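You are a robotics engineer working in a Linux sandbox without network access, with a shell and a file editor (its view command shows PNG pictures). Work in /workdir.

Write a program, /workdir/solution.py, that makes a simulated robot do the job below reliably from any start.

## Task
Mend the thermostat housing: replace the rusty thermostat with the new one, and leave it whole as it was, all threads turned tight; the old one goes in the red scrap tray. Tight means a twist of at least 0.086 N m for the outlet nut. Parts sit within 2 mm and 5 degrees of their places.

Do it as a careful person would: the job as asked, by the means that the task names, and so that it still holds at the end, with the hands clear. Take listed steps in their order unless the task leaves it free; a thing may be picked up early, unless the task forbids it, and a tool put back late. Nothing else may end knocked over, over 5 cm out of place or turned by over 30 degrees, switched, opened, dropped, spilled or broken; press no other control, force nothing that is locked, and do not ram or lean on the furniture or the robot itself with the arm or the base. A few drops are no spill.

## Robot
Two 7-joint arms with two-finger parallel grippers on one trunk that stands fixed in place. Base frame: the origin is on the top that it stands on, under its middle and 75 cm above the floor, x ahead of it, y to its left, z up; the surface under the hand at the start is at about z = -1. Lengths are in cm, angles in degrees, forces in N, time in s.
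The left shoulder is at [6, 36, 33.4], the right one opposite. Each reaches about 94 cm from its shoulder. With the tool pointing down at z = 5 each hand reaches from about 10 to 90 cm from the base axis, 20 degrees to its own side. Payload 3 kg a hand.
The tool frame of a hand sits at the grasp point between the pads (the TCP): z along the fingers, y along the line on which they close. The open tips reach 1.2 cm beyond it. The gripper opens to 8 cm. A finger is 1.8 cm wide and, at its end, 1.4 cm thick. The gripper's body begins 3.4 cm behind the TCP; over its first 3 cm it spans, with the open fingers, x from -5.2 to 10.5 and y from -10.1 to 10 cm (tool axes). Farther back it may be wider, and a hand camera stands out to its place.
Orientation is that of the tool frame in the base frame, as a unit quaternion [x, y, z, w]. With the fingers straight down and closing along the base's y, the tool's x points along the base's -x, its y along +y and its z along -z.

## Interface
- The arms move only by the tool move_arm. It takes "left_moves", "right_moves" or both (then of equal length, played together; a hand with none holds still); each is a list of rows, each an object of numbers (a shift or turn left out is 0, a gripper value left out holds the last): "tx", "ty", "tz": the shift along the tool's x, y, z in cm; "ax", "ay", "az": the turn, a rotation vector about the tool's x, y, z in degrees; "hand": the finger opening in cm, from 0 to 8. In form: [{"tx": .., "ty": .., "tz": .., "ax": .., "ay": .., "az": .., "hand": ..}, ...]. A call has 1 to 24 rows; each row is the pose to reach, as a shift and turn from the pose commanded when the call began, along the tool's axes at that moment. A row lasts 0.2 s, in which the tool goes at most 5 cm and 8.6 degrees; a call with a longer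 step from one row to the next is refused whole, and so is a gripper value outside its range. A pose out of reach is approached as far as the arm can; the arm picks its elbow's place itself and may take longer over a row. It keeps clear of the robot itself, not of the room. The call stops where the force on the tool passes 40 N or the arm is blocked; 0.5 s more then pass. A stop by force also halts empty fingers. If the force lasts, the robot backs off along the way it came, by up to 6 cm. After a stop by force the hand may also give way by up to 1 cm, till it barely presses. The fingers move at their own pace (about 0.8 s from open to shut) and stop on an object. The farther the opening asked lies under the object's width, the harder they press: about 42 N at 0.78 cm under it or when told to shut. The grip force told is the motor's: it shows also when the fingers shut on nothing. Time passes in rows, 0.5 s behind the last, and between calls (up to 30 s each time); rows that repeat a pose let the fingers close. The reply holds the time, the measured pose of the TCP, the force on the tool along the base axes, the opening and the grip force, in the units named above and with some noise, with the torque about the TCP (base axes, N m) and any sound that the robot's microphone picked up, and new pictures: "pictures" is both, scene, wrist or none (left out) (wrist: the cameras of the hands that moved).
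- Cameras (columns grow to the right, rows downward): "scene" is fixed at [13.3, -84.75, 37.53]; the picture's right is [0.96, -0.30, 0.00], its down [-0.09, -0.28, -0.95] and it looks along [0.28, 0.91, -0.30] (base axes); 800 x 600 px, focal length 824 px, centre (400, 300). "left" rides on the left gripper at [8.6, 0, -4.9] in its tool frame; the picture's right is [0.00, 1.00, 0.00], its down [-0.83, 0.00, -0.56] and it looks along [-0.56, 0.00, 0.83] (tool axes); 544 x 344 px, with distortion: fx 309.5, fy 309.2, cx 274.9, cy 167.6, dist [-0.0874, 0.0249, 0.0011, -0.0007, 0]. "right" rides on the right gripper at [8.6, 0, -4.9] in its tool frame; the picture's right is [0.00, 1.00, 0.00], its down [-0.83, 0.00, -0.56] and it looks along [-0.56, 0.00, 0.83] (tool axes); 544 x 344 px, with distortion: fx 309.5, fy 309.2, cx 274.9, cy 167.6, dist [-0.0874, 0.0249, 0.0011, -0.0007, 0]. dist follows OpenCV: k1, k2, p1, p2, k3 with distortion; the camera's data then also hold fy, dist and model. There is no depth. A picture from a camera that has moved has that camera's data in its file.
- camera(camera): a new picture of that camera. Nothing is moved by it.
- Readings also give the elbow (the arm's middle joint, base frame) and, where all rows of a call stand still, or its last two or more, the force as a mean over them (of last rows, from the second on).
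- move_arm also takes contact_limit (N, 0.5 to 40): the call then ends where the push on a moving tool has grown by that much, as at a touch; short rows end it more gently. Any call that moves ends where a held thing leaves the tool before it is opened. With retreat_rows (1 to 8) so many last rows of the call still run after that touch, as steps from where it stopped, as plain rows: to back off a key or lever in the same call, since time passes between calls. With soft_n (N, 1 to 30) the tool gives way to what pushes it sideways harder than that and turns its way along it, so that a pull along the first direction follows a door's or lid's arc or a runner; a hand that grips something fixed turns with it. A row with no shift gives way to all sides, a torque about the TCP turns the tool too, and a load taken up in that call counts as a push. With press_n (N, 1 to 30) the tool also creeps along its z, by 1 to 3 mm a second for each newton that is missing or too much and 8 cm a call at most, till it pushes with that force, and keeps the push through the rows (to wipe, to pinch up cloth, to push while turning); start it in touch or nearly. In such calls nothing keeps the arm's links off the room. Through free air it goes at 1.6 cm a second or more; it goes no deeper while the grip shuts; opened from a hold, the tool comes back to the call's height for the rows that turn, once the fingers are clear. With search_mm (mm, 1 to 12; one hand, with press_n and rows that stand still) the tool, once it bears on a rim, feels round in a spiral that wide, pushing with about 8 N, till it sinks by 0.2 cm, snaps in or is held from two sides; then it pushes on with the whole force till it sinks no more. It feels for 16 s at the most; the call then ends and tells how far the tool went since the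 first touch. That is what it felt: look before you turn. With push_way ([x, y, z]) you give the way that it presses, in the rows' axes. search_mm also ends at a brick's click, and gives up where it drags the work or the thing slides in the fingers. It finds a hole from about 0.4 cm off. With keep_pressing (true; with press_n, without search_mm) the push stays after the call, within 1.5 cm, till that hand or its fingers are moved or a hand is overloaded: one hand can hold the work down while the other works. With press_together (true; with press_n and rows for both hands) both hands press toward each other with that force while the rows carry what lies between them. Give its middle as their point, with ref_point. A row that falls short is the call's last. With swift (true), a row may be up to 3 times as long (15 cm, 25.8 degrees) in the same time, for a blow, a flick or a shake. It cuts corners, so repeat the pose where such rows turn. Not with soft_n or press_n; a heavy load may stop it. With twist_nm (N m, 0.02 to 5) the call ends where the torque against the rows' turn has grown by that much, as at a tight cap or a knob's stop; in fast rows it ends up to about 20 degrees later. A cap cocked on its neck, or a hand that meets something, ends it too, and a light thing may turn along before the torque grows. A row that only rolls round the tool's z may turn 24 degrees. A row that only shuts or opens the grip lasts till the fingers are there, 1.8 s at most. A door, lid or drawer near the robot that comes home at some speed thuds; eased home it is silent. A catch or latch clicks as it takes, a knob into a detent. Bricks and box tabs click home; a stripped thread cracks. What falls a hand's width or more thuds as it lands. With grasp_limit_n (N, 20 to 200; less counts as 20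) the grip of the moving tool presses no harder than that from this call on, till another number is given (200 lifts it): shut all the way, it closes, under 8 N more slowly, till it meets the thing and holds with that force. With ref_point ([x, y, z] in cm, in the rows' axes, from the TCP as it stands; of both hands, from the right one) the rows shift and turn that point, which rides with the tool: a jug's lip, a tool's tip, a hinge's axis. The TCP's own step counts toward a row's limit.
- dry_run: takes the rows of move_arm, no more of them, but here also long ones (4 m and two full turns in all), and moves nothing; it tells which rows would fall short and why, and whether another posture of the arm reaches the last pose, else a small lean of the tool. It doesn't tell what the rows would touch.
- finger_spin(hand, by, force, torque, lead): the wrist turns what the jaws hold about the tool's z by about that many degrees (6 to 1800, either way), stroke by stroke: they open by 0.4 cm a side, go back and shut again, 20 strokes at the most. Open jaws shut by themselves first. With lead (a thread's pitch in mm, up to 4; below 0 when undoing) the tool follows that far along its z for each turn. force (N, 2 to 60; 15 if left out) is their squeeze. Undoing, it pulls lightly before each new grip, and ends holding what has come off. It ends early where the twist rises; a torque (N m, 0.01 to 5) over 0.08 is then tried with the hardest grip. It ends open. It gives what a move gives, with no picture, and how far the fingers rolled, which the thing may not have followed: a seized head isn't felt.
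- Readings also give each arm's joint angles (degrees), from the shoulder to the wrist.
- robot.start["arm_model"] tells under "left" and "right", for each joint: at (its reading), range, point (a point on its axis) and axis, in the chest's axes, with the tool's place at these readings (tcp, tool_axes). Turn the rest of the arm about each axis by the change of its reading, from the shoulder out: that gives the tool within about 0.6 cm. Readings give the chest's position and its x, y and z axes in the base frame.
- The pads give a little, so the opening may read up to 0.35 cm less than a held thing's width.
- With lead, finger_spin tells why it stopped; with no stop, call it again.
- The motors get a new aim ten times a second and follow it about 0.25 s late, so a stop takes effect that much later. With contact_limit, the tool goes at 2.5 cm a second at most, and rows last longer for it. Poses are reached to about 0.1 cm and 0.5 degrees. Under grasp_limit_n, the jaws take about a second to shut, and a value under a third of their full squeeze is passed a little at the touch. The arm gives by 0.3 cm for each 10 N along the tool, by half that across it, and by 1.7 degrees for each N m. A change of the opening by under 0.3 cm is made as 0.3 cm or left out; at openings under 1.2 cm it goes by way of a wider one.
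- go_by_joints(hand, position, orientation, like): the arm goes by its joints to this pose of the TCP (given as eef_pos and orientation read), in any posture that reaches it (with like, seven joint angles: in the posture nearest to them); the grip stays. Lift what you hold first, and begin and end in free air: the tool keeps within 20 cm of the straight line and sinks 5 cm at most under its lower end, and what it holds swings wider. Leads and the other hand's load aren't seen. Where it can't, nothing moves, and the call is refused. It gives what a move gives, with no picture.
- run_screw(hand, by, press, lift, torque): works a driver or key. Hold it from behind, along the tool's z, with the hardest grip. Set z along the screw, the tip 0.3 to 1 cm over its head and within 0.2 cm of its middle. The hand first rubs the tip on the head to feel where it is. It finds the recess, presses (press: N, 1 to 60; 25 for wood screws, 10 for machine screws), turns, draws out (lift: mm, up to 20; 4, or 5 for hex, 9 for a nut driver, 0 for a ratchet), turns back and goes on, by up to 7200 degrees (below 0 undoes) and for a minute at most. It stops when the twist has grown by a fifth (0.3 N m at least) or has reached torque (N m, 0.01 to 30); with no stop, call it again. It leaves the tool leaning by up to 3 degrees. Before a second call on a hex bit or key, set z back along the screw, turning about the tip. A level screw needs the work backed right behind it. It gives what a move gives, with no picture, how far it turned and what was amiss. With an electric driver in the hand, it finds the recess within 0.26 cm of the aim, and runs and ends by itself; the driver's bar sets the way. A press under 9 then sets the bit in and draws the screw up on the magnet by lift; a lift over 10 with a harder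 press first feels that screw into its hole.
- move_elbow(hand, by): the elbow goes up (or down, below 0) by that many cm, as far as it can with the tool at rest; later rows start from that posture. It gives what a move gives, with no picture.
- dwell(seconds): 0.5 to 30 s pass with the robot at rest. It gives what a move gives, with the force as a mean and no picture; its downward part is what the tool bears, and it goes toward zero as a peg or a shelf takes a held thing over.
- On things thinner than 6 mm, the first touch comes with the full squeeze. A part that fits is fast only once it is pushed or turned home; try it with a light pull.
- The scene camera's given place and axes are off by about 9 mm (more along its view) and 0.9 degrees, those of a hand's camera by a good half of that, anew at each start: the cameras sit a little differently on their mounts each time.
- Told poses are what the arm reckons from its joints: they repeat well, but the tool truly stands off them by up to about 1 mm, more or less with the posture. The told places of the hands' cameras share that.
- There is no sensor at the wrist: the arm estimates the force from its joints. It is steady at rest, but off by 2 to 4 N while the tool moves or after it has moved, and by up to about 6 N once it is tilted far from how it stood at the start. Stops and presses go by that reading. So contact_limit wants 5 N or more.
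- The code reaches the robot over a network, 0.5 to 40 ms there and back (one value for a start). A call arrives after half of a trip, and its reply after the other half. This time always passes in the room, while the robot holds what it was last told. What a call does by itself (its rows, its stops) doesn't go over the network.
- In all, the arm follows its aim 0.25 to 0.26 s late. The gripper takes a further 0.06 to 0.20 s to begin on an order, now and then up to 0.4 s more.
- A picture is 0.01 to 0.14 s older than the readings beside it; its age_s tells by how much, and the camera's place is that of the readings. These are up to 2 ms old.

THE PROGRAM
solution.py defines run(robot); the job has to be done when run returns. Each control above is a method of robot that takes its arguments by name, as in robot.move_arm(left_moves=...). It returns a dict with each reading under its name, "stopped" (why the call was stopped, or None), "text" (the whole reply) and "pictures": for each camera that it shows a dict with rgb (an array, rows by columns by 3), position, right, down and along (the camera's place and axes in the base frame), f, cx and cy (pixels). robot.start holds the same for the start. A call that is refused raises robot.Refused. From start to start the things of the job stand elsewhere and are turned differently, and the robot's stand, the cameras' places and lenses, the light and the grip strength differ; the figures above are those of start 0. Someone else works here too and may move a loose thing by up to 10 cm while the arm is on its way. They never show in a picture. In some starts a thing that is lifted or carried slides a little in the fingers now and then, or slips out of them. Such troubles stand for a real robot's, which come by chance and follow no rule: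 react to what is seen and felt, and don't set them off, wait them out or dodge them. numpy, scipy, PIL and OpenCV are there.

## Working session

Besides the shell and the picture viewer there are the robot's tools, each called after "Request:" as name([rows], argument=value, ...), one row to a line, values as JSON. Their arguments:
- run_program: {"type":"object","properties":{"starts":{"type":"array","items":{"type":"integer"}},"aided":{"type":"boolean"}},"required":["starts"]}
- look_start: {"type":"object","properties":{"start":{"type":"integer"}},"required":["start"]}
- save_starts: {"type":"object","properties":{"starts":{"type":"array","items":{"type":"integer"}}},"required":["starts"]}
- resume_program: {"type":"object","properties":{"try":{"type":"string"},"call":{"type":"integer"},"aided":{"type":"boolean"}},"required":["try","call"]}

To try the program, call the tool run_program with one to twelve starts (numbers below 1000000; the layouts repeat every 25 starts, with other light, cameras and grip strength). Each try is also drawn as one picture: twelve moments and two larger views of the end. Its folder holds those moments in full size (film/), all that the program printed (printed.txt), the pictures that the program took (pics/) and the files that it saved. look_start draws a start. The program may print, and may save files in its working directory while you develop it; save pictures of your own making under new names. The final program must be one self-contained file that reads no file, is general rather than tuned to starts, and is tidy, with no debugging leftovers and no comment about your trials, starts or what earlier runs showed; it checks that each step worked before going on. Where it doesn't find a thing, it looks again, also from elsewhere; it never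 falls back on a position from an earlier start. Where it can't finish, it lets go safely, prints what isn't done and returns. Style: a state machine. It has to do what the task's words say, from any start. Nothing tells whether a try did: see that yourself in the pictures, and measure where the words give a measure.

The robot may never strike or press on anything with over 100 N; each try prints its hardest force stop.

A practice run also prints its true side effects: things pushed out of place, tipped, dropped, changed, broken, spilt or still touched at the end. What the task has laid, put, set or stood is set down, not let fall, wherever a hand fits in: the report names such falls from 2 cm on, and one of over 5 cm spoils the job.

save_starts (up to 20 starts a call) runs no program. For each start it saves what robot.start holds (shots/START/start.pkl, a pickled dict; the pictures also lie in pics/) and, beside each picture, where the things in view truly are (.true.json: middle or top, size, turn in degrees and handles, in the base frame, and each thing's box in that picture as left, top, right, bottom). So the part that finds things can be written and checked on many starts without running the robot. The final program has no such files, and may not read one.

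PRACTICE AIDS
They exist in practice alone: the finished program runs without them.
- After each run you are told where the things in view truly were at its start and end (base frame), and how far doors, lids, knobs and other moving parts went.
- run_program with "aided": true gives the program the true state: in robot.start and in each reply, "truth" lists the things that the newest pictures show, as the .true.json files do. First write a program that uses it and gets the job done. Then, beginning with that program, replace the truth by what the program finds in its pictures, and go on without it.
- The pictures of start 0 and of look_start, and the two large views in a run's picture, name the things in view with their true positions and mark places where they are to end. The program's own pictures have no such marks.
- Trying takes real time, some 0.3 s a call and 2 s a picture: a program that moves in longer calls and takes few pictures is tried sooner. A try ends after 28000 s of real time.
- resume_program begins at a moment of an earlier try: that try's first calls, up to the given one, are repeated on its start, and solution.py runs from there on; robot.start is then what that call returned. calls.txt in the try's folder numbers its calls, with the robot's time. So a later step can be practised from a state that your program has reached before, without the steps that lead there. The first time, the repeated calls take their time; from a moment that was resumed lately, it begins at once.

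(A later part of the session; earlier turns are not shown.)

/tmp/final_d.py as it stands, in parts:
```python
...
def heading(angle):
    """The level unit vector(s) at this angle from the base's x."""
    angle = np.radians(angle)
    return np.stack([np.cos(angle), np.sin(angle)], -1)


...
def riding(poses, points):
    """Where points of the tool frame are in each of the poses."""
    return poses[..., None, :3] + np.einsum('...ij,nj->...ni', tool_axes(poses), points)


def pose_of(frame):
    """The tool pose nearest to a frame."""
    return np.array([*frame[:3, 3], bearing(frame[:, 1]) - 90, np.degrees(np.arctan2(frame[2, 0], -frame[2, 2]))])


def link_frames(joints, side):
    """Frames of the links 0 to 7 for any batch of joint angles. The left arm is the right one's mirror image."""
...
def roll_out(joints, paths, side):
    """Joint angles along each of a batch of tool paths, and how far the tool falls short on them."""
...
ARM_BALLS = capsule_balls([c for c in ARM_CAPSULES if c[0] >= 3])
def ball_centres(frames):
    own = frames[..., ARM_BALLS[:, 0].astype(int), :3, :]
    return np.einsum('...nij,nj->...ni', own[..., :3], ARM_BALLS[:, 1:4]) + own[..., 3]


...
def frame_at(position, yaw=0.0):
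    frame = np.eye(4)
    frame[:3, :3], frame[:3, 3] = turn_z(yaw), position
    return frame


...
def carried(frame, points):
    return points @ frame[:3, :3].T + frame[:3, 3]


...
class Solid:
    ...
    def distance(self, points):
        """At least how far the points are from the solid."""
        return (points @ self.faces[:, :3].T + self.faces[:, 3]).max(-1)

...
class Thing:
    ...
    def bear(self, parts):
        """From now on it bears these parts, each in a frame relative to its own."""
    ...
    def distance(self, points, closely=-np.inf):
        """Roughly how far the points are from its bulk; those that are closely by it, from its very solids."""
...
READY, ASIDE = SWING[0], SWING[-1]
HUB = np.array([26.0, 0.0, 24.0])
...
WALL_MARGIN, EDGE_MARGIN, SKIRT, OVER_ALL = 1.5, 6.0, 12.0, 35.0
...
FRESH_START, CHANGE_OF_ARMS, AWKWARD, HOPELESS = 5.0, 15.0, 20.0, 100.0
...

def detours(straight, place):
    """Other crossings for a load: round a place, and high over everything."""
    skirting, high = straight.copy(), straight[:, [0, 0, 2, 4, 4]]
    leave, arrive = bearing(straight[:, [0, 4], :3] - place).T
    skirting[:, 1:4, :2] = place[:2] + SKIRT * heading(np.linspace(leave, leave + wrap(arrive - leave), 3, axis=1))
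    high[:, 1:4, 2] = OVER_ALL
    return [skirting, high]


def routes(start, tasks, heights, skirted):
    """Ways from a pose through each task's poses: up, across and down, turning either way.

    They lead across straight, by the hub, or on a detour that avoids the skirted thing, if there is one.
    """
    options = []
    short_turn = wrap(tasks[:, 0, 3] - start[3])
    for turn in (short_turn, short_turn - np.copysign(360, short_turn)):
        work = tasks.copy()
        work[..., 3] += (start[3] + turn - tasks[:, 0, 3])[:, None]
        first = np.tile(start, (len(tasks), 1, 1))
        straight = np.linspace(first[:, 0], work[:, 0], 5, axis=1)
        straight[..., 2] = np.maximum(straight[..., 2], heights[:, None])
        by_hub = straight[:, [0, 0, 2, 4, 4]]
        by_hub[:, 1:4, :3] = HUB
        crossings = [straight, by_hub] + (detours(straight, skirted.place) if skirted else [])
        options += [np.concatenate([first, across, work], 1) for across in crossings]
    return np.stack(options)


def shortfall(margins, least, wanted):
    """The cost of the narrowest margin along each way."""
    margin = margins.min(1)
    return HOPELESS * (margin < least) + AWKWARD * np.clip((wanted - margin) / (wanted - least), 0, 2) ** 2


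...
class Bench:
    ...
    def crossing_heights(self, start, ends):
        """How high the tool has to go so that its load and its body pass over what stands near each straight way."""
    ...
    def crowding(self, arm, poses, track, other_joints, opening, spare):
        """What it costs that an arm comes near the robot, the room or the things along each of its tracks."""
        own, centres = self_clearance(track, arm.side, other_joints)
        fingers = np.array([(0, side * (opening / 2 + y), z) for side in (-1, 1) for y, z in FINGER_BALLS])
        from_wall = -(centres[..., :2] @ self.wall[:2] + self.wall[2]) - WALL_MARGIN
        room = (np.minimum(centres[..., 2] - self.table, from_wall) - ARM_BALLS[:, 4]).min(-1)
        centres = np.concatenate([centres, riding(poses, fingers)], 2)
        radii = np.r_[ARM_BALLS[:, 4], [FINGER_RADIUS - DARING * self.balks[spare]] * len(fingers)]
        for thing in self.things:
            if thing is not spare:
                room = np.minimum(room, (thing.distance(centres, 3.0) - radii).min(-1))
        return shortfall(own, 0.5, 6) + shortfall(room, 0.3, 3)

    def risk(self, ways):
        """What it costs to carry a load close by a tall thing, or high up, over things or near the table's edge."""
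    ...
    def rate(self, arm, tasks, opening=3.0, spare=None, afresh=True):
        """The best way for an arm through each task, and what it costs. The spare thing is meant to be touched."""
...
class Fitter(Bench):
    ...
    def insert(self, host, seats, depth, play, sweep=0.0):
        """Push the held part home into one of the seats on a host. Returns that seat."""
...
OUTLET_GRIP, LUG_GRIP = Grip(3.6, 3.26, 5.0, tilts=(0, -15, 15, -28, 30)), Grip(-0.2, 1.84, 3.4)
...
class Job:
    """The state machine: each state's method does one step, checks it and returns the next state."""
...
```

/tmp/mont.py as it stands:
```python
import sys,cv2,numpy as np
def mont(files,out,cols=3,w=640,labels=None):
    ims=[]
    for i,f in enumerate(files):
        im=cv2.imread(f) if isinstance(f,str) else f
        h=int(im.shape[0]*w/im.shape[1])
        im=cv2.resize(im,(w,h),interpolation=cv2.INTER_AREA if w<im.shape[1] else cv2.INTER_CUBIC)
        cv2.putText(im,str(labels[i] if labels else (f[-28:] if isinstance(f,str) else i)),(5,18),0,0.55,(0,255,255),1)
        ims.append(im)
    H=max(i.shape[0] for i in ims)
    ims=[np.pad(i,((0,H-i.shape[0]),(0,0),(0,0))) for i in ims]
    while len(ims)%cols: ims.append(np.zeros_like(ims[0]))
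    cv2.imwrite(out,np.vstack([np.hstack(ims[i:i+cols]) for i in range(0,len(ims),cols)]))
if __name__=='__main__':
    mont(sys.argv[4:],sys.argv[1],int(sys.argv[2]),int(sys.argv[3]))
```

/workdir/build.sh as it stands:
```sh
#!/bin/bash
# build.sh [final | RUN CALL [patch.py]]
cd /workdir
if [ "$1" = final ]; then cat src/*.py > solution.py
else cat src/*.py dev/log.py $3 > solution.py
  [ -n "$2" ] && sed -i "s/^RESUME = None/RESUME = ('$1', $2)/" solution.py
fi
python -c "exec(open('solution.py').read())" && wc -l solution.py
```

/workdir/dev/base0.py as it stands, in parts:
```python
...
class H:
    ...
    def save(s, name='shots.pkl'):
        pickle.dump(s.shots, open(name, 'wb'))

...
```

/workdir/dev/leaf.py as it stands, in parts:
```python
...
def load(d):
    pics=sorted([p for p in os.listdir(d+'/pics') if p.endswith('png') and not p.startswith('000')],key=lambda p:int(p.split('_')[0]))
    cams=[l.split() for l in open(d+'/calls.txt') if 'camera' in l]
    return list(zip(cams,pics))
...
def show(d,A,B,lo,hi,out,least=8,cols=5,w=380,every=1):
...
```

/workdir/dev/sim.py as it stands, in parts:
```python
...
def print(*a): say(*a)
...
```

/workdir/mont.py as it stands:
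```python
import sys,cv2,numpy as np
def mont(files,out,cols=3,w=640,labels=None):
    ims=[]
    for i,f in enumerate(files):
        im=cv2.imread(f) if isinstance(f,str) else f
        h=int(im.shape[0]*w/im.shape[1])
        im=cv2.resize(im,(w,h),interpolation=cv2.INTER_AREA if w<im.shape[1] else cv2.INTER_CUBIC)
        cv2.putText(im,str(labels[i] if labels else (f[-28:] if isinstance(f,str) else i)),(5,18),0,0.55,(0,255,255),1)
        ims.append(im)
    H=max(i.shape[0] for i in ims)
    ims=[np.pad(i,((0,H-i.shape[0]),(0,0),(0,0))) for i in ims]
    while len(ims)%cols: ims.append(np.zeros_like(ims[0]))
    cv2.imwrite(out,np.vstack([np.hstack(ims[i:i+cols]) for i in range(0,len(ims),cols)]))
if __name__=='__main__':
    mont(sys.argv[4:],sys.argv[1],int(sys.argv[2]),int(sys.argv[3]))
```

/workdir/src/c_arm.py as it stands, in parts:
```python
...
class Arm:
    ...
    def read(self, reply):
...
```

View /workdir/view/m.png

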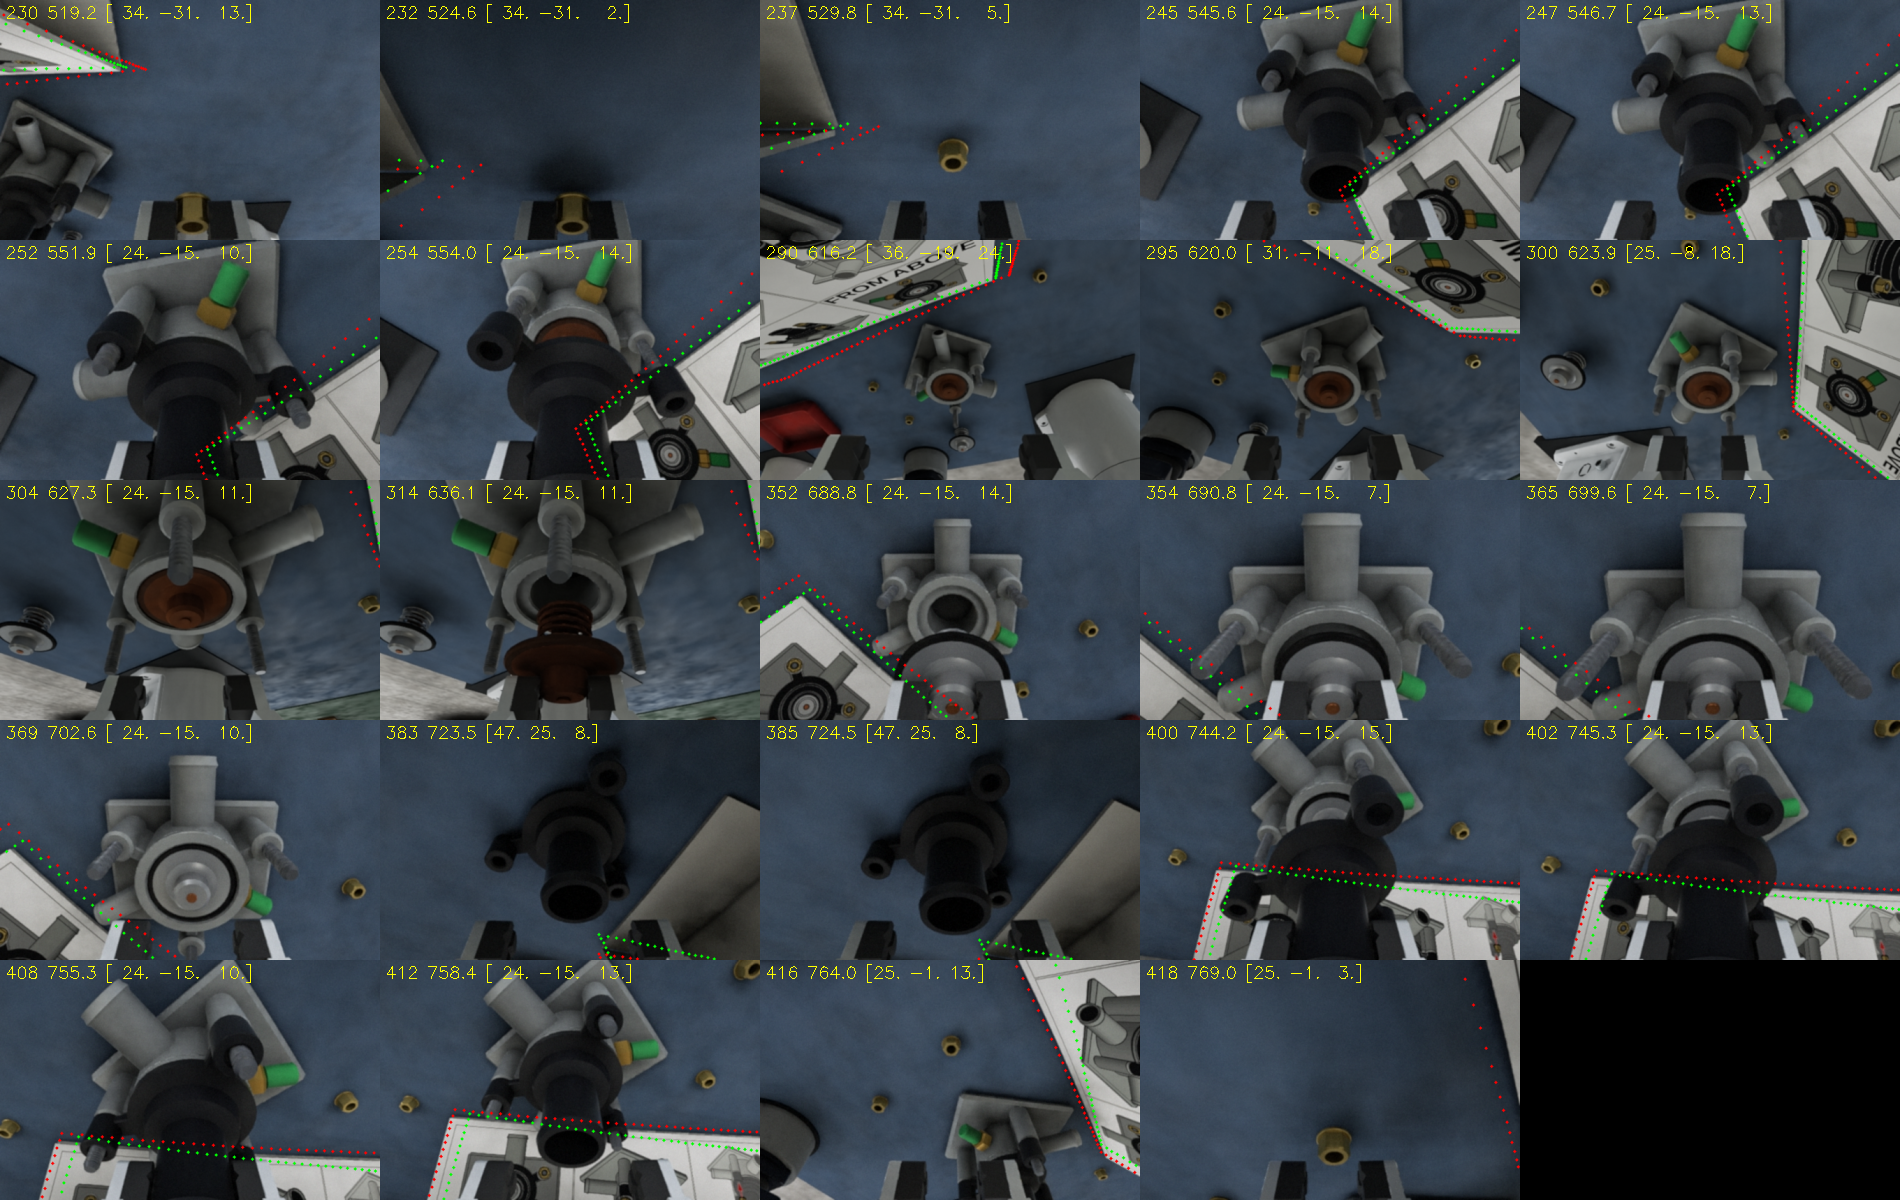

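```bash
cd /workdir && cat > solution.py <<'E'
import pickle
def run(robot):
    pickle.dump({k: v for k, v in robot.start.items() if k != 'pictures'}, open('start.pkl', 'wb'))
    print({k: v for k, v in robot.start.items() if k.startswith('left')})
    r = robot.camera(camera='scene'); print(r.get('truth'))
    pickle.dump(r.get('truth'), open('truth.pkl', 'wb'))
E
```

```text
(no output)
```

Request:
resume_program(try="073_start6011", call=393, aided=true)

```text
start 6011: the program ran to its end; ended at 731 s after 1 calls; force stops 0; side effects: th outlet is still touched; picture: runs/074_start6011/film.png
truly, at the start (base frame, cm): thermostat housing middle [22.2, -18.7, 3.9], turned -42.0 degrees; new thermostat middle [7.0, -11.3, 1.8], turned -28.0 degrees; water outlet middle [23.1, -17.0, 8.0], turned -42.0 degrees; outlet nut middle [25.6, -14.2, 7.5], turned -42.0 degrees; outlet nut middle [17.4, -16.9, 7.5], turned -42.0 degrees; outlet nut middle [23.9, -22.7, 7.5], turned -42.0 degrees; scrap top [21.3, 19.6, 0.2], turned -93.0 degrees; leaflet middle [45.1, -4.1, 13.0], turned -90.0 degrees
truly, at the end (base frame, cm): thermostat housing middle [24.0, -15.8, 3.9], turned -40.0 degrees; new thermostat middle [24.1, -15.1, 4.0], turned 42.0 degrees; water outlet middle [46.3, 23.6, 3.8], turned 152.0 degrees; outlet nut middle [25.0, -1.1, 0.3], turned 90.0 degrees; outlet nut middle [14.9, -3.1, 0.3], turned 30.0 degrees; outlet nut middle [33.9, -31.1, 0.3], turned 149.0 degrees; rusty thermostat middle [21.5, 17.1, 2.2], turned -143.0 degrees; scrap top [21.3, 19.6, 0.2], turned -93.0 degrees; red scrap tray middle [21.3, 19.6, 1.3], turned -93.0 degrees; leaflet middle [44.4, -4.5, 13.0], turned -89.0 degrees
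{'left_eef_pos': [46.93, 24.79, 5.56], 'left_orientation': [0.981, 0.196, 0.0, -0.001], 'left_wrist_force': [-0.7, -0.4, -2.2], 'left_ft_torque': [-0.14, 0.17, -0.32], 'left_finger_gap': 3.22, 'left_grasp_force': 28.9, 'left_joint angles': [15.1, 15.7, 0.1, 150.6, -0.5, 13.8, -141.7], 'left_elbow': [21.92, 31.7, 61.6]}
[{'name': 'thermostat housing', 'centre': [24.0, -15.8, 3.9], 'size': [13.9, 13.7, 8.3], 'yaw': -40.0, 'tilt': 0, 'foot_top_z': [-0.2, 8.1]}, {'name': 'new thermostat', 'centre': [24.1, -15.1, 4.0], 'size': [5.4, 5.4, 4.1], 'yaw': 42.0, 'tilt': 0, 'foot_top_z': [2.0, 6.1]}, {'name': 'water outlet', 'centre': [46.3, 23.6, 3.8], 'size': [10.6, 9.4, 6.0], 'yaw': 152.0, 'tilt': 0, 'foot_top_z': [0.8, 6.8]}, {'name': 'outlet nut', 'centre': [25.0, -1.1, 0.3], 'size': [1.7, 1.7, 1.1], 'yaw': 90.0, 'tilt': 0, 'foot_top_z': [-0.2, 0.9]}, {'name': 'outlet nut', 'centre': [14.9, -3.1, 0.3], 'size': [1.7, 1.7, 1.1], 'yaw': 30.0, 'tilt': 0, 'foot_top_z': [-0.2, 0.9]}, {'name': 'outlet nut', 'centre': [33.9, -31.1, 0.3], 'size': [1.7, 1.7, 1.1], 'yaw': 149.0, 'tilt': 0, 'foot_top_z': [-0.2, 0.9]}, {'name': 'rusty thermostat', 'centre': [21.5, 17.1, 2.2], 'size': [5.4, 5.4, 4.1], 'yaw': -143.0, 'tilt': 0, 'foot_top_z': [0.2, 4.3]}, {'name': 'scrap', 'top': [21.3, 19.6, 0.2], 'size': [14.4, 10.4], 'yaw': -93.0}, {'name': 'red scrap tray', 'centre': [21.3, 19.6, 1.3], 'size': [15.0, 11.0, 3.0], 'yaw': -93.0, 'tilt': 0, 'foot_top_z': [-0.2, 2.8]}, {'name': 'leaflet', 'centre': [44.4, -4.5, 13.0], 'size': [42.0, 19.3, 26.5], 'yaw': -89.0, 'tilt': 0, 'foot_top_z': [-0.2, 26.3]}]
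```

```bash
cd /workdir && cp /tmp/final_d.py solution.py && rm -rf /tmp/src_d && cp -r src /tmp/src_d; export OMP_NUM_THREADS=1 OPENBLAS_NUM_THREADS=1; python - <<'E'
import sys; sys.path.insert(0,'dev')
from leaf import show
show('runs/070_start5018',(45,2.6,12.8,-78),(44.6,4.0,12.8,-78),480,800,'view/m.png',cols=6,w=320)
show('runs/070_start5020',(46,-7.5,12.5,-86),(46.9,-7.6,12.5,-86),1150,1420,'view/seat.png',least=20,cols=6,w=320)
E
```

```text
19
28
```

View /workdir/view/m.png

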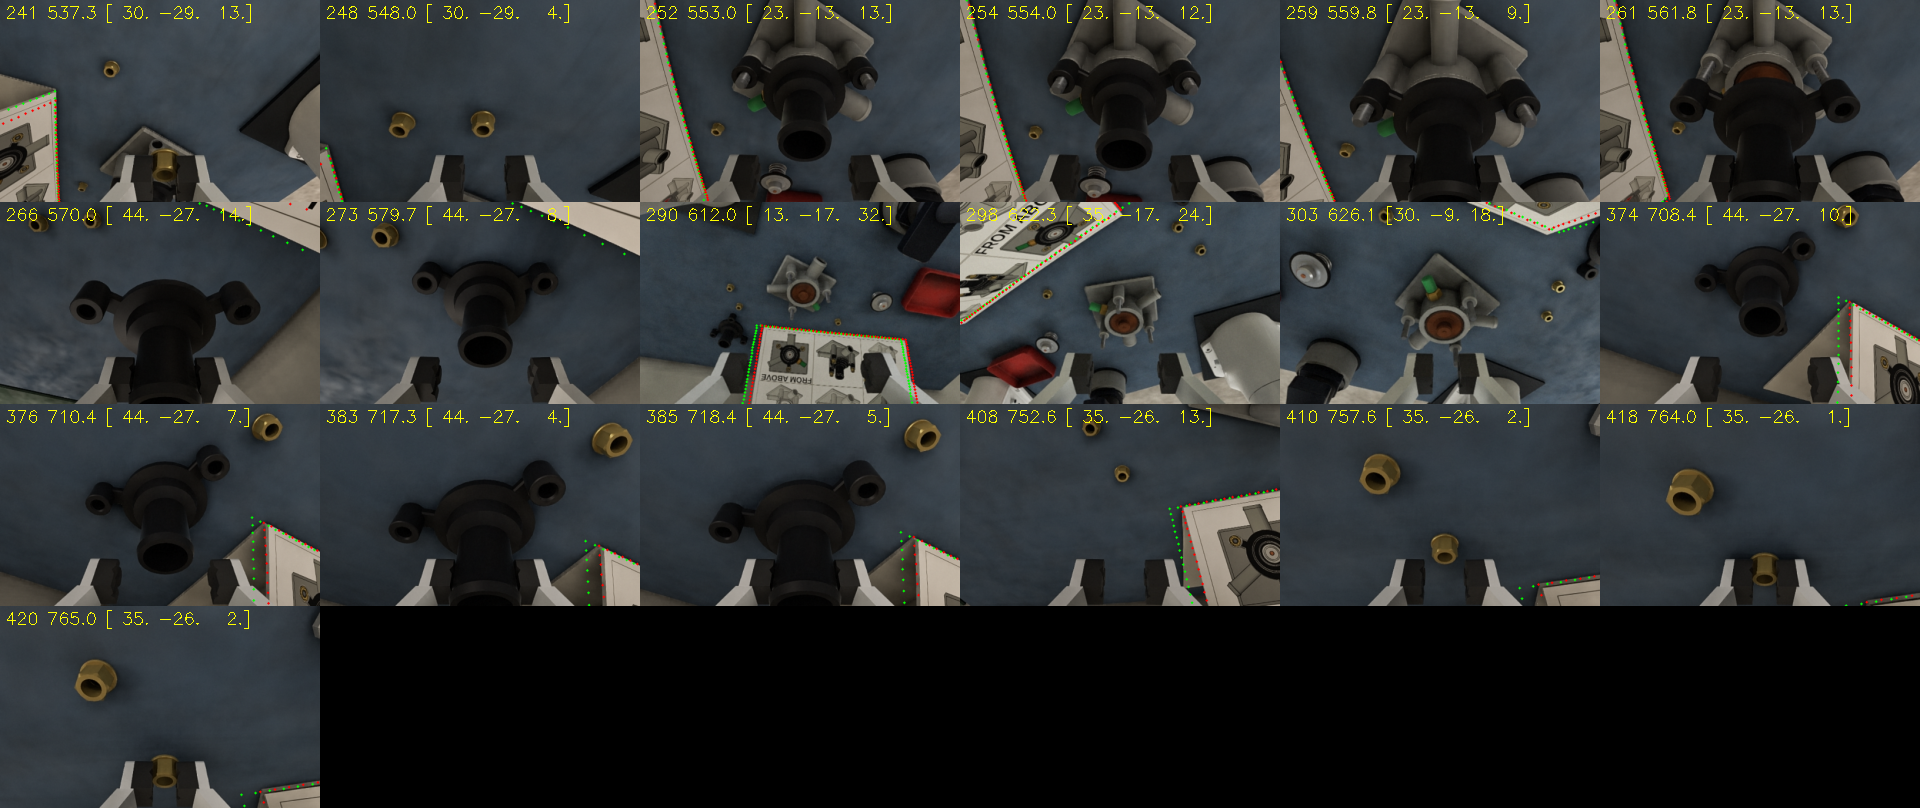

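```bash
cd /workdir && export OMP_NUM_THREADS=1 OPENBLAS_NUM_THREADS=1 && cat > dev/leaf2.py <<'E'
import pickle,sys,time
exec(open(sys.argv[1] if len(sys.argv)>1 else 'solution.py').read())
np.set_printoptions(precision=1,suppress=True,linewidth=200)
class R: start=pickle.load(open('runs/074_start6011/start.pkl','rb'))
job=Job(R);b=job.bench
def put(t,c,yaw,mid): f=frame_at(0,yaw+90); f[:3,3]=np.array(c)-f[:3,:3]@mid; t.frame=f
put(job.housing,(24,-15.8,3.9),-40,(-.63,-.43,4.2));job.housing.bear({})
put(job.tray,(21.3,19.6,1.3),-93,(0,0,1.5));put(job.leaflet,(45.1,-4.1,13),-90,(9.65,0,13.25));put(job.outlet,(46.3,23.6,3.8),152,(1.25,0,3))
b.things=[job.housing,job.tray,job.leaflet];b.table=-.2
b.wall=np.array([1,0,-66.]);b.edges=np.array([[1,0,-66.],[-1,0,0],[0,1,-60],[0,-1,-60]])
b.arm=arm=b.arms[0]
def dense(way,joints,n=32):
    poses=np.linspace(way[:-1],way[1:],n+1,axis=1)[:,1:].reshape(1,-1,5)
    track,_=roll_out(joints,poses,arm.side)
    c=ball_centres(link_frames(track,arm.side))
    d=(job.leaflet.distance(c,3.0)-ARM_BALLS[:,4])[0]
    i,k=np.unravel_index(d.argmin(),d.shape)
    held=job.leaflet.distance(riding(poses,carried(b.hold,b.held.corners[::5])),3.0).min() if b.held else 9
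    return f'dense {d.min():.1f} seg {i/n:.2f} ball {ARM_BALLS[k]} coarse {d[n//4-1::n//4][3:].min():.1f} held {held:.1f}'
ready=pose_of(link_frames(READY,arm.side)[7])
b.held,b.hold=job.outlet,np.linalg.inv(arm.frame)@job.outlet.frame
c,w=b.rate(arm,np.array([[ready]]),afresh=False);print(c,'\n',w[0],dense(w[0],arm.joints))
for o in routes(arm.pose,np.array([[ready]]),b.crossing_heights(arm.pose,ready[None]),b.work): print(dense(o[0],arm.joints),b.risk(o))
b.held=None
t0=time.time()
for place in ((40,32),(43.2,28.7),(47,25)):
    tasks=np.array([[[*place,4.6,yaw,tilt]] for yaw in range(0,360,20) for tilt in (0,-15,15)])
    c,w=b.rate(arm,tasks,5.0)
    for i in np.argsort(c)[:4]: print(tasks[i,0],round(c[i],1),dense(w[i],READY))
E
python dev/leaf2.py
```

```text
[189.5] 
 [[  46.9   24.8    5.6 -157.4    0. ]
 [  46.9   24.8   14.5 -157.4    0. ]
 [  46.9   24.8   35.  -157.4    0. ]
 [  37.3   11.7   35.  -108.7    0. ]
 [  27.6   -1.4   35.   -60.    -0. ]
 [  27.6   -1.4   37.7  -60.    -0. ]
 [  27.6   -1.4   37.7  -60.    -0. ]] dense -2.2 seg 1.22 ball [ 7.   0.   7.7 -9.2  3. ] coarse -2.2 held 2.5
dense -3.0 seg 1.97 ball [ 7.   0.   7.7 -9.2  3. ] coarse -3.0 held -0.1 [82.4]
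dense -2.8 seg 1.06 ball [ 7.   0.   7.7 -9.2  3. ] coarse -1.1 held -0.0 [68.9]
dense -3.0 seg 1.12 ball [ 7.   0.   7.7 -9.2  3. ] coarse -1.9 held -0.1 [118.7]
dense -2.2 seg 1.22 ball [ 7.   0.   7.7 -9.2  3. ] coarse -2.2 held 2.5 [12.2]
dense -3.0 seg 1.12 ball [ 7.   0.   7.7 -9.2  3. ] coarse -2.3 held -0.1 [82.4]
dense -2.8 seg 1.06 ball [ 7.   0.   7.7 -9.2  3. ] coarse -1.1 held -0.0 [68.9]
dense -2.8 seg 1.06 ball [ 7.   0.   7.7 -9.2  3. ] coarse -1.8 held -0.1 [118.7]
dense -2.2 seg 1.22 ball [ 7.   0.   7.7 -9.2  3. ] coarse -2.2 held 2.5 [12.2]
[ 40.   32.    4.6 280.   15. ] 2.2 dense 1.1 seg 4.59 ball [ 7.   0.   8.  -5.6  2.3] coarse 3.0 held 9.0
[ 40.   32.    4.6 320.   15. ] 2.4 dense 2.1 seg 4.69 ball [ 7.  -4.   1.2 -5.9  1.9] coarse 2.7 held 9.0
[40.  32.   4.6  0.  15. ] 2.5 dense 1.8 seg 4.88 ball [ 7.   0.  -8.  -5.6  2.3] coarse 4.0 held 9.0
[ 40.   32.    4.6 300.   15. ] 3.1 dense 2.2 seg 4.75 ball [ 7.  -4.   1.2 -5.9  1.9] coarse 2.4 held 9.0
[ 43.2  28.7   4.6 280.    0. ] 5.7 dense -0.0 seg 4.56 ball [ 7.   0.   8.  -5.6  2.3] coarse 1.9 held 9.0
[ 43.2  28.7   4.6 300.    0. ] 9.5 dense 0.8 seg 4.75 ball [ 7.  -4.   1.2 -5.9  1.9] coarse 1.4 held 9.0
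[ 43.2  28.7   4.6 200.    0. ] 12.4 dense -1.5 seg 4.84 ball [ 7.   0.   8.  -5.6  2.3] coarse 1.1 held 9.0
[43.2 28.7  4.6  0.  15. ] 12.7 dense -1.1 seg 4.88 ball [ 7.   0.  -8.  -5.6  2.3] coarse 1.1 held 9.0
[ 47.   25.    4.6 280.  -15. ] 104.0 dense -1.5 seg 4.56 ball [ 7.   0.   8.  -5.6  2.3] coarse -1.4 held 9.0
[ 47.   25.    4.6 300.  -15. ] 106.9 dense -1.5 seg 5.97 ball [5.  0.  8.  0.  4.8] coarse -1.5 held 9.0
[ 47.   25.    4.6 320.  -15. ] 113.6 dense -1.5 seg 5.97 ball [5.  0.  8.  0.  4.8] coarse -1.5 held 9.0
[ 47.   25.    4.6  20.  -15. ] 128.8 dense -3.0 seg 4.75 ball [ 7.   0.  -7.7 -9.2  3. ] coarse -2.8 held 9.0
```

```bash
cd /workdir && export OMP_NUM_THREADS=1 OPENBLAS_NUM_THREADS=1 && python - <<'E'
p='src/g_bench.py'
s=open(p).read()
def rep(a,b):
    global s
    assert s.count(a)==1,a
    s=s.replace(a,b)
rep('''def detours(straight, place):
    """Other crossings for a load: round a place, and high over everything."""
    skirting, high = straight.copy(), straight[:, [0, 0, 2, 4, 4]]
''','''def detour(straight, place):
    """A crossing that leads round a place."""
    skirting = straight.copy()
''')
rep('''    high[:, 1:4, 2] = OVER_ALL
    return [skirting, high]
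''','''    return skirting
''')
rep('''    They lead across straight, by the hub, or on a detour that avoids the skirted thing, if there is one.
''','''    They lead across straight, by the hub, high over everything, or round the skirted thing if there is one.
''')
rep('''        by_hub = straight[:, [0, 0, 2, 4, 4]]
        by_hub[:, 1:4, :3] = HUB
        crossings = [straight, by_hub] + (detours(straight, skirted.place) if skirted else [])
''','''        by_hub, high = straight[:, [0, 0, 2, 4, 4]], straight[:, [0, 0, 2, 4, 4]]
        by_hub[:, 1:4, :3], high[:, 1:4, 2] = HUB, OVER_ALL
        crossings = [straight, by_hub, high] + ([detour(straight, skirted.place)] if skirted else [])
''')
rep('''        return shortfall(own, 0.5, 6) + shortfall(room, 0.3, 3)

''','''        return shortfall(own, 0.5, 6) + shortfall(room, 0.3, 3) + self.corner_cutting(centres, radii)

    def corner_cutting(self, centres, radii):
        """What it costs that the balls of an arm graze a tall thing between two poses of each track."""
        between = np.linspace(centres[:, :-1], centres[:, 1:], 4)[1:-1]
        gaps = [(thing.distance(between, 3.0) - radii).min((0, 2, 3)) for thing in self.things if thing.tall]
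        return sum(AWKWARD * np.clip(0.8 - gap, 0, 1.5) for gap in gaps)

''')
open(p,'w').write(s)
E
cat src/*.py > /tmp/final_e.py
cat > dev/leaf3.py <<'E'
import pickle,sys,time
exec(open(sys.argv[1]).read())
class R: start=pickle.load(open('runs/074_start6011/start.pkl','rb'))
job=Job(R);b=job.bench
def put(t,c,yaw,mid): f=frame_at(0,yaw+90); f[:2,3]=np.array(c)-(f[:3,:3]@mid)[:2]; t.frame=f
L=[((24,-15.8,-40),(21.3,19.6,-93),(45.1,-4.1,-90)),((23,-13,-101),(13.8,19,-81),(45,2.6,-78)),((20,-4.9,-100),(20.6,20,-90),(46,-7.5,-86)),
((25,11,-120),(25.6,29.3,-103),(44.2,-12.4,-106)),((21.7,-21.9,-59),(17.6,10.2,-77),(43.4,-2.7,-66)),((20,10,-31),(22.1,38.9,-92),(49.5,12.5,-83)),
((19.2,-11.5,-105),(19.8,11.5,-87),(47.7,-26.1,-80)),((21.6,-8.4,-112),(19.8,18.9,-90),(43.8,4.1,-86))]
def dense(way,side,n=24):
    poses=np.linspace(way[:-1],way[1:],n+1,axis=1)[:,1:].reshape(1,-1,5)
    track,_=roll_out(READY,poses,side)
    return (job.leaflet.distance(ball_centres(link_frames(track,side)),6.0)-ARM_BALLS[:,4]).min()
out=[];T=0
for h,t,l in L:
    put(job.housing,h[:2],h[2],(-.63,-.43,4.2));put(job.tray,t[:2],t[2],(0,0,1.5));put(job.leaflet,l[:2],l[2],(9.65,0,13.25))
    b.things=[job.housing,job.tray,job.leaflet];b.table=0
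    n=heading(l[2]+90);b.wall=np.array([*n,-n@l[:2]-16]);b.edges=np.array([b.wall])
    for local in ((3,32,0),(3,-32,0),(8,29,0),(8,-29,0),(12,29,0),(-6,15,0),(-3,-25,0)):
        place=carried(job.leaflet.frame,np.array(local,float))
        tasks=np.array([[[*place[:2],4.8,yaw,tilt]] for yaw in range(0,360,20) for tilt in OUTLET_GRIP.tilts])
        best=[]
        for arm in b.arms:
            t0=time.process_time();c,w=b.rate(arm,tasks,5.0);T+=time.process_time()-t0
            c=c+abs(tasks[:,0,4])/2;i=c.argmin();best.append((c[i],dense(w[i],arm.side)))
        out.append(min(best))
np.save(sys.argv[2],out);print(sys.argv[1],'cpu',T)
E
python dev/leaf3.py /tmp/final_d.py /tmp/o_d.npy & python dev/leaf3.py /tmp/final_e.py /tmp/o_e.npy; wait
python - <<'E'
import numpy as np
a,b=np.load('/tmp/o_d.npy'),np.load('/tmp/o_e.npy')
for n,x in (('old',a),('new',b)):
    ok=x[:,0]<100; print(n,'reachable',ok.sum(),'of',len(x),'touching',(x[ok,1]<0).sum(),'under .5',(x[ok,1]<.5).sum())
print('lost',((a[:,0]<100)&(b[:,0]>=100)).sum())
print(np.hstack([a,b]).round(1)[(abs(a-b).max(1)>.3)])
E
```

```text
/tmp/final_d.py cpu 9.43807442600001
/tmp/final_e.py cpu 15.287662545999993
old reachable 48 of 56 touching 9 under .5 14
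new reachable 56 of 56 touching 2 under .5 2
lost 0
[[ 2.700e+00  2.900e+00  1.400e+00  3.800e+00]
 [ 9.700e+00  2.000e+00  3.400e+00  3.400e+00]
 [ 6.400e+00  1.000e-01  4.700e+00  2.000e+00]
 [ 2.260e+01 -2.000e-01  5.200e+00  2.000e+00]
 [ 2.510e+01 -1.300e+00  7.400e+00  2.000e+00]
 [ 1.980e+01  2.000e+00  1.440e+01  2.400e+00]
 [ 1.700e+00  2.500e+00  1.600e+00  5.000e+00]
 [ 2.040e+01  2.000e-01  1.020e+01  1.900e+00]
 [ 1.720e+01  0.000e+00  4.800e+00  2.000e+00]
 [ 3.210e+01 -2.000e+00  6.100e+00  1.900e+00]
 [ 2.300e+00  3.200e+00  1.300e+00  3.700e+00]
 [ 9.900e+00  1.800e+00  2.200e+00  5.000e+00]
 [ 4.700e+00  5.000e-01  4.400e+00  2.000e+00]
 [ 1.850e+01 -5.000e-01  8.400e+00  1.900e+00]
 [ 1.650e+01 -1.200e+00  6.700e+00  1.900e+00]
 [ 1.520e+01  3.300e+00  1.400e+01  2.200e+00]
 [ 3.850e+01 -5.000e-01  1.850e+01  2.500e+00]
 [ 4.700e+00  3.000e-01  4.600e+00  2.000e+00]
 [ 1.017e+02 -2.600e+00  1.750e+01  3.500e+00]
 [ 2.350e+01 -1.100e+00  6.900e+00  1.900e+00]
 [ 1.170e+02  5.000e-01  5.210e+01 -1.000e-01]
 [ 1.900e+00  1.900e+00  1.800e+00  3.900e+00]
 [ 1.232e+02 -2.000e-01  1.910e+01  2.000e+00]
 [ 1.019e+02 -2.800e+00  1.250e+01  1.200e+00]
 [ 1.234e+02 -3.000e+00  1.620e+01 -1.000e-01]
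 [ 1.080e+01  2.400e+00  2.400e+00  3.400e+00]
 [ 1.500e+00  4.000e+00  1.400e+00  3.000e+00]
 [ 2.390e+01 -1.000e-01  5.400e+00  1.900e+00]
 [ 5.000e+00  1.000e+00  4.600e+00  2.000e+00]
 [ 1.019e+02 -3.000e+00  1.540e+01  3.700e+00]
 [ 1.480e+01  8.000e-01  2.200e+00  5.200e+00]
 [ 1.022e+02 -1.700e+00  5.400e+00  2.000e+00]
 [ 1.630e+01  1.900e+00  2.200e+00  2.800e+00]
 [ 1.440e+01  1.900e+00  1.130e+01  3.100e+00]
 [ 2.500e+00  2.700e+00  1.400e+00  3.300e+00]
 [ 4.110e+01 -1.600e+00  7.800e+00  1.900e+00]
 [ 1.020e+01  2.000e-01  4.700e+00  2.000e+00]
 [ 1.094e+02 -3.000e+00  1.440e+01  1.300e+00]]
```

```bash
cd /workdir && export OMP_NUM_THREADS=1 OPENBLAS_NUM_THREADS=1 && ./build.sh final && cmp solution.py /tmp/final_e.py && awk 'length>120' solution.py && python - <<'E'
import pickle
exec(open('solution.py').read())
class R: start=pickle.load(open('runs/074_start6011/start.pkl','rb'))
job=Job(R);b=job.bench
for t,p in ((job.housing,(20,0,0)),(job.tray,(20,20,0)),(job.leaflet,(36,0,0)),(job.new,(15,-20,0))): t.frame=frame_at(p)
b.wall=np.array([1,0,-66.]);b.edges=np.array([b.wall])
print(b.rate(b.arms[0],np.array([[[200.,0,5,0,0]]]))[0], b.rate(b.arms[0],np.array([[[25.,10,5,0,0]]]))[0])
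E
```

```text
2031 solution.py
[105.36519223] [33.55666181]
```

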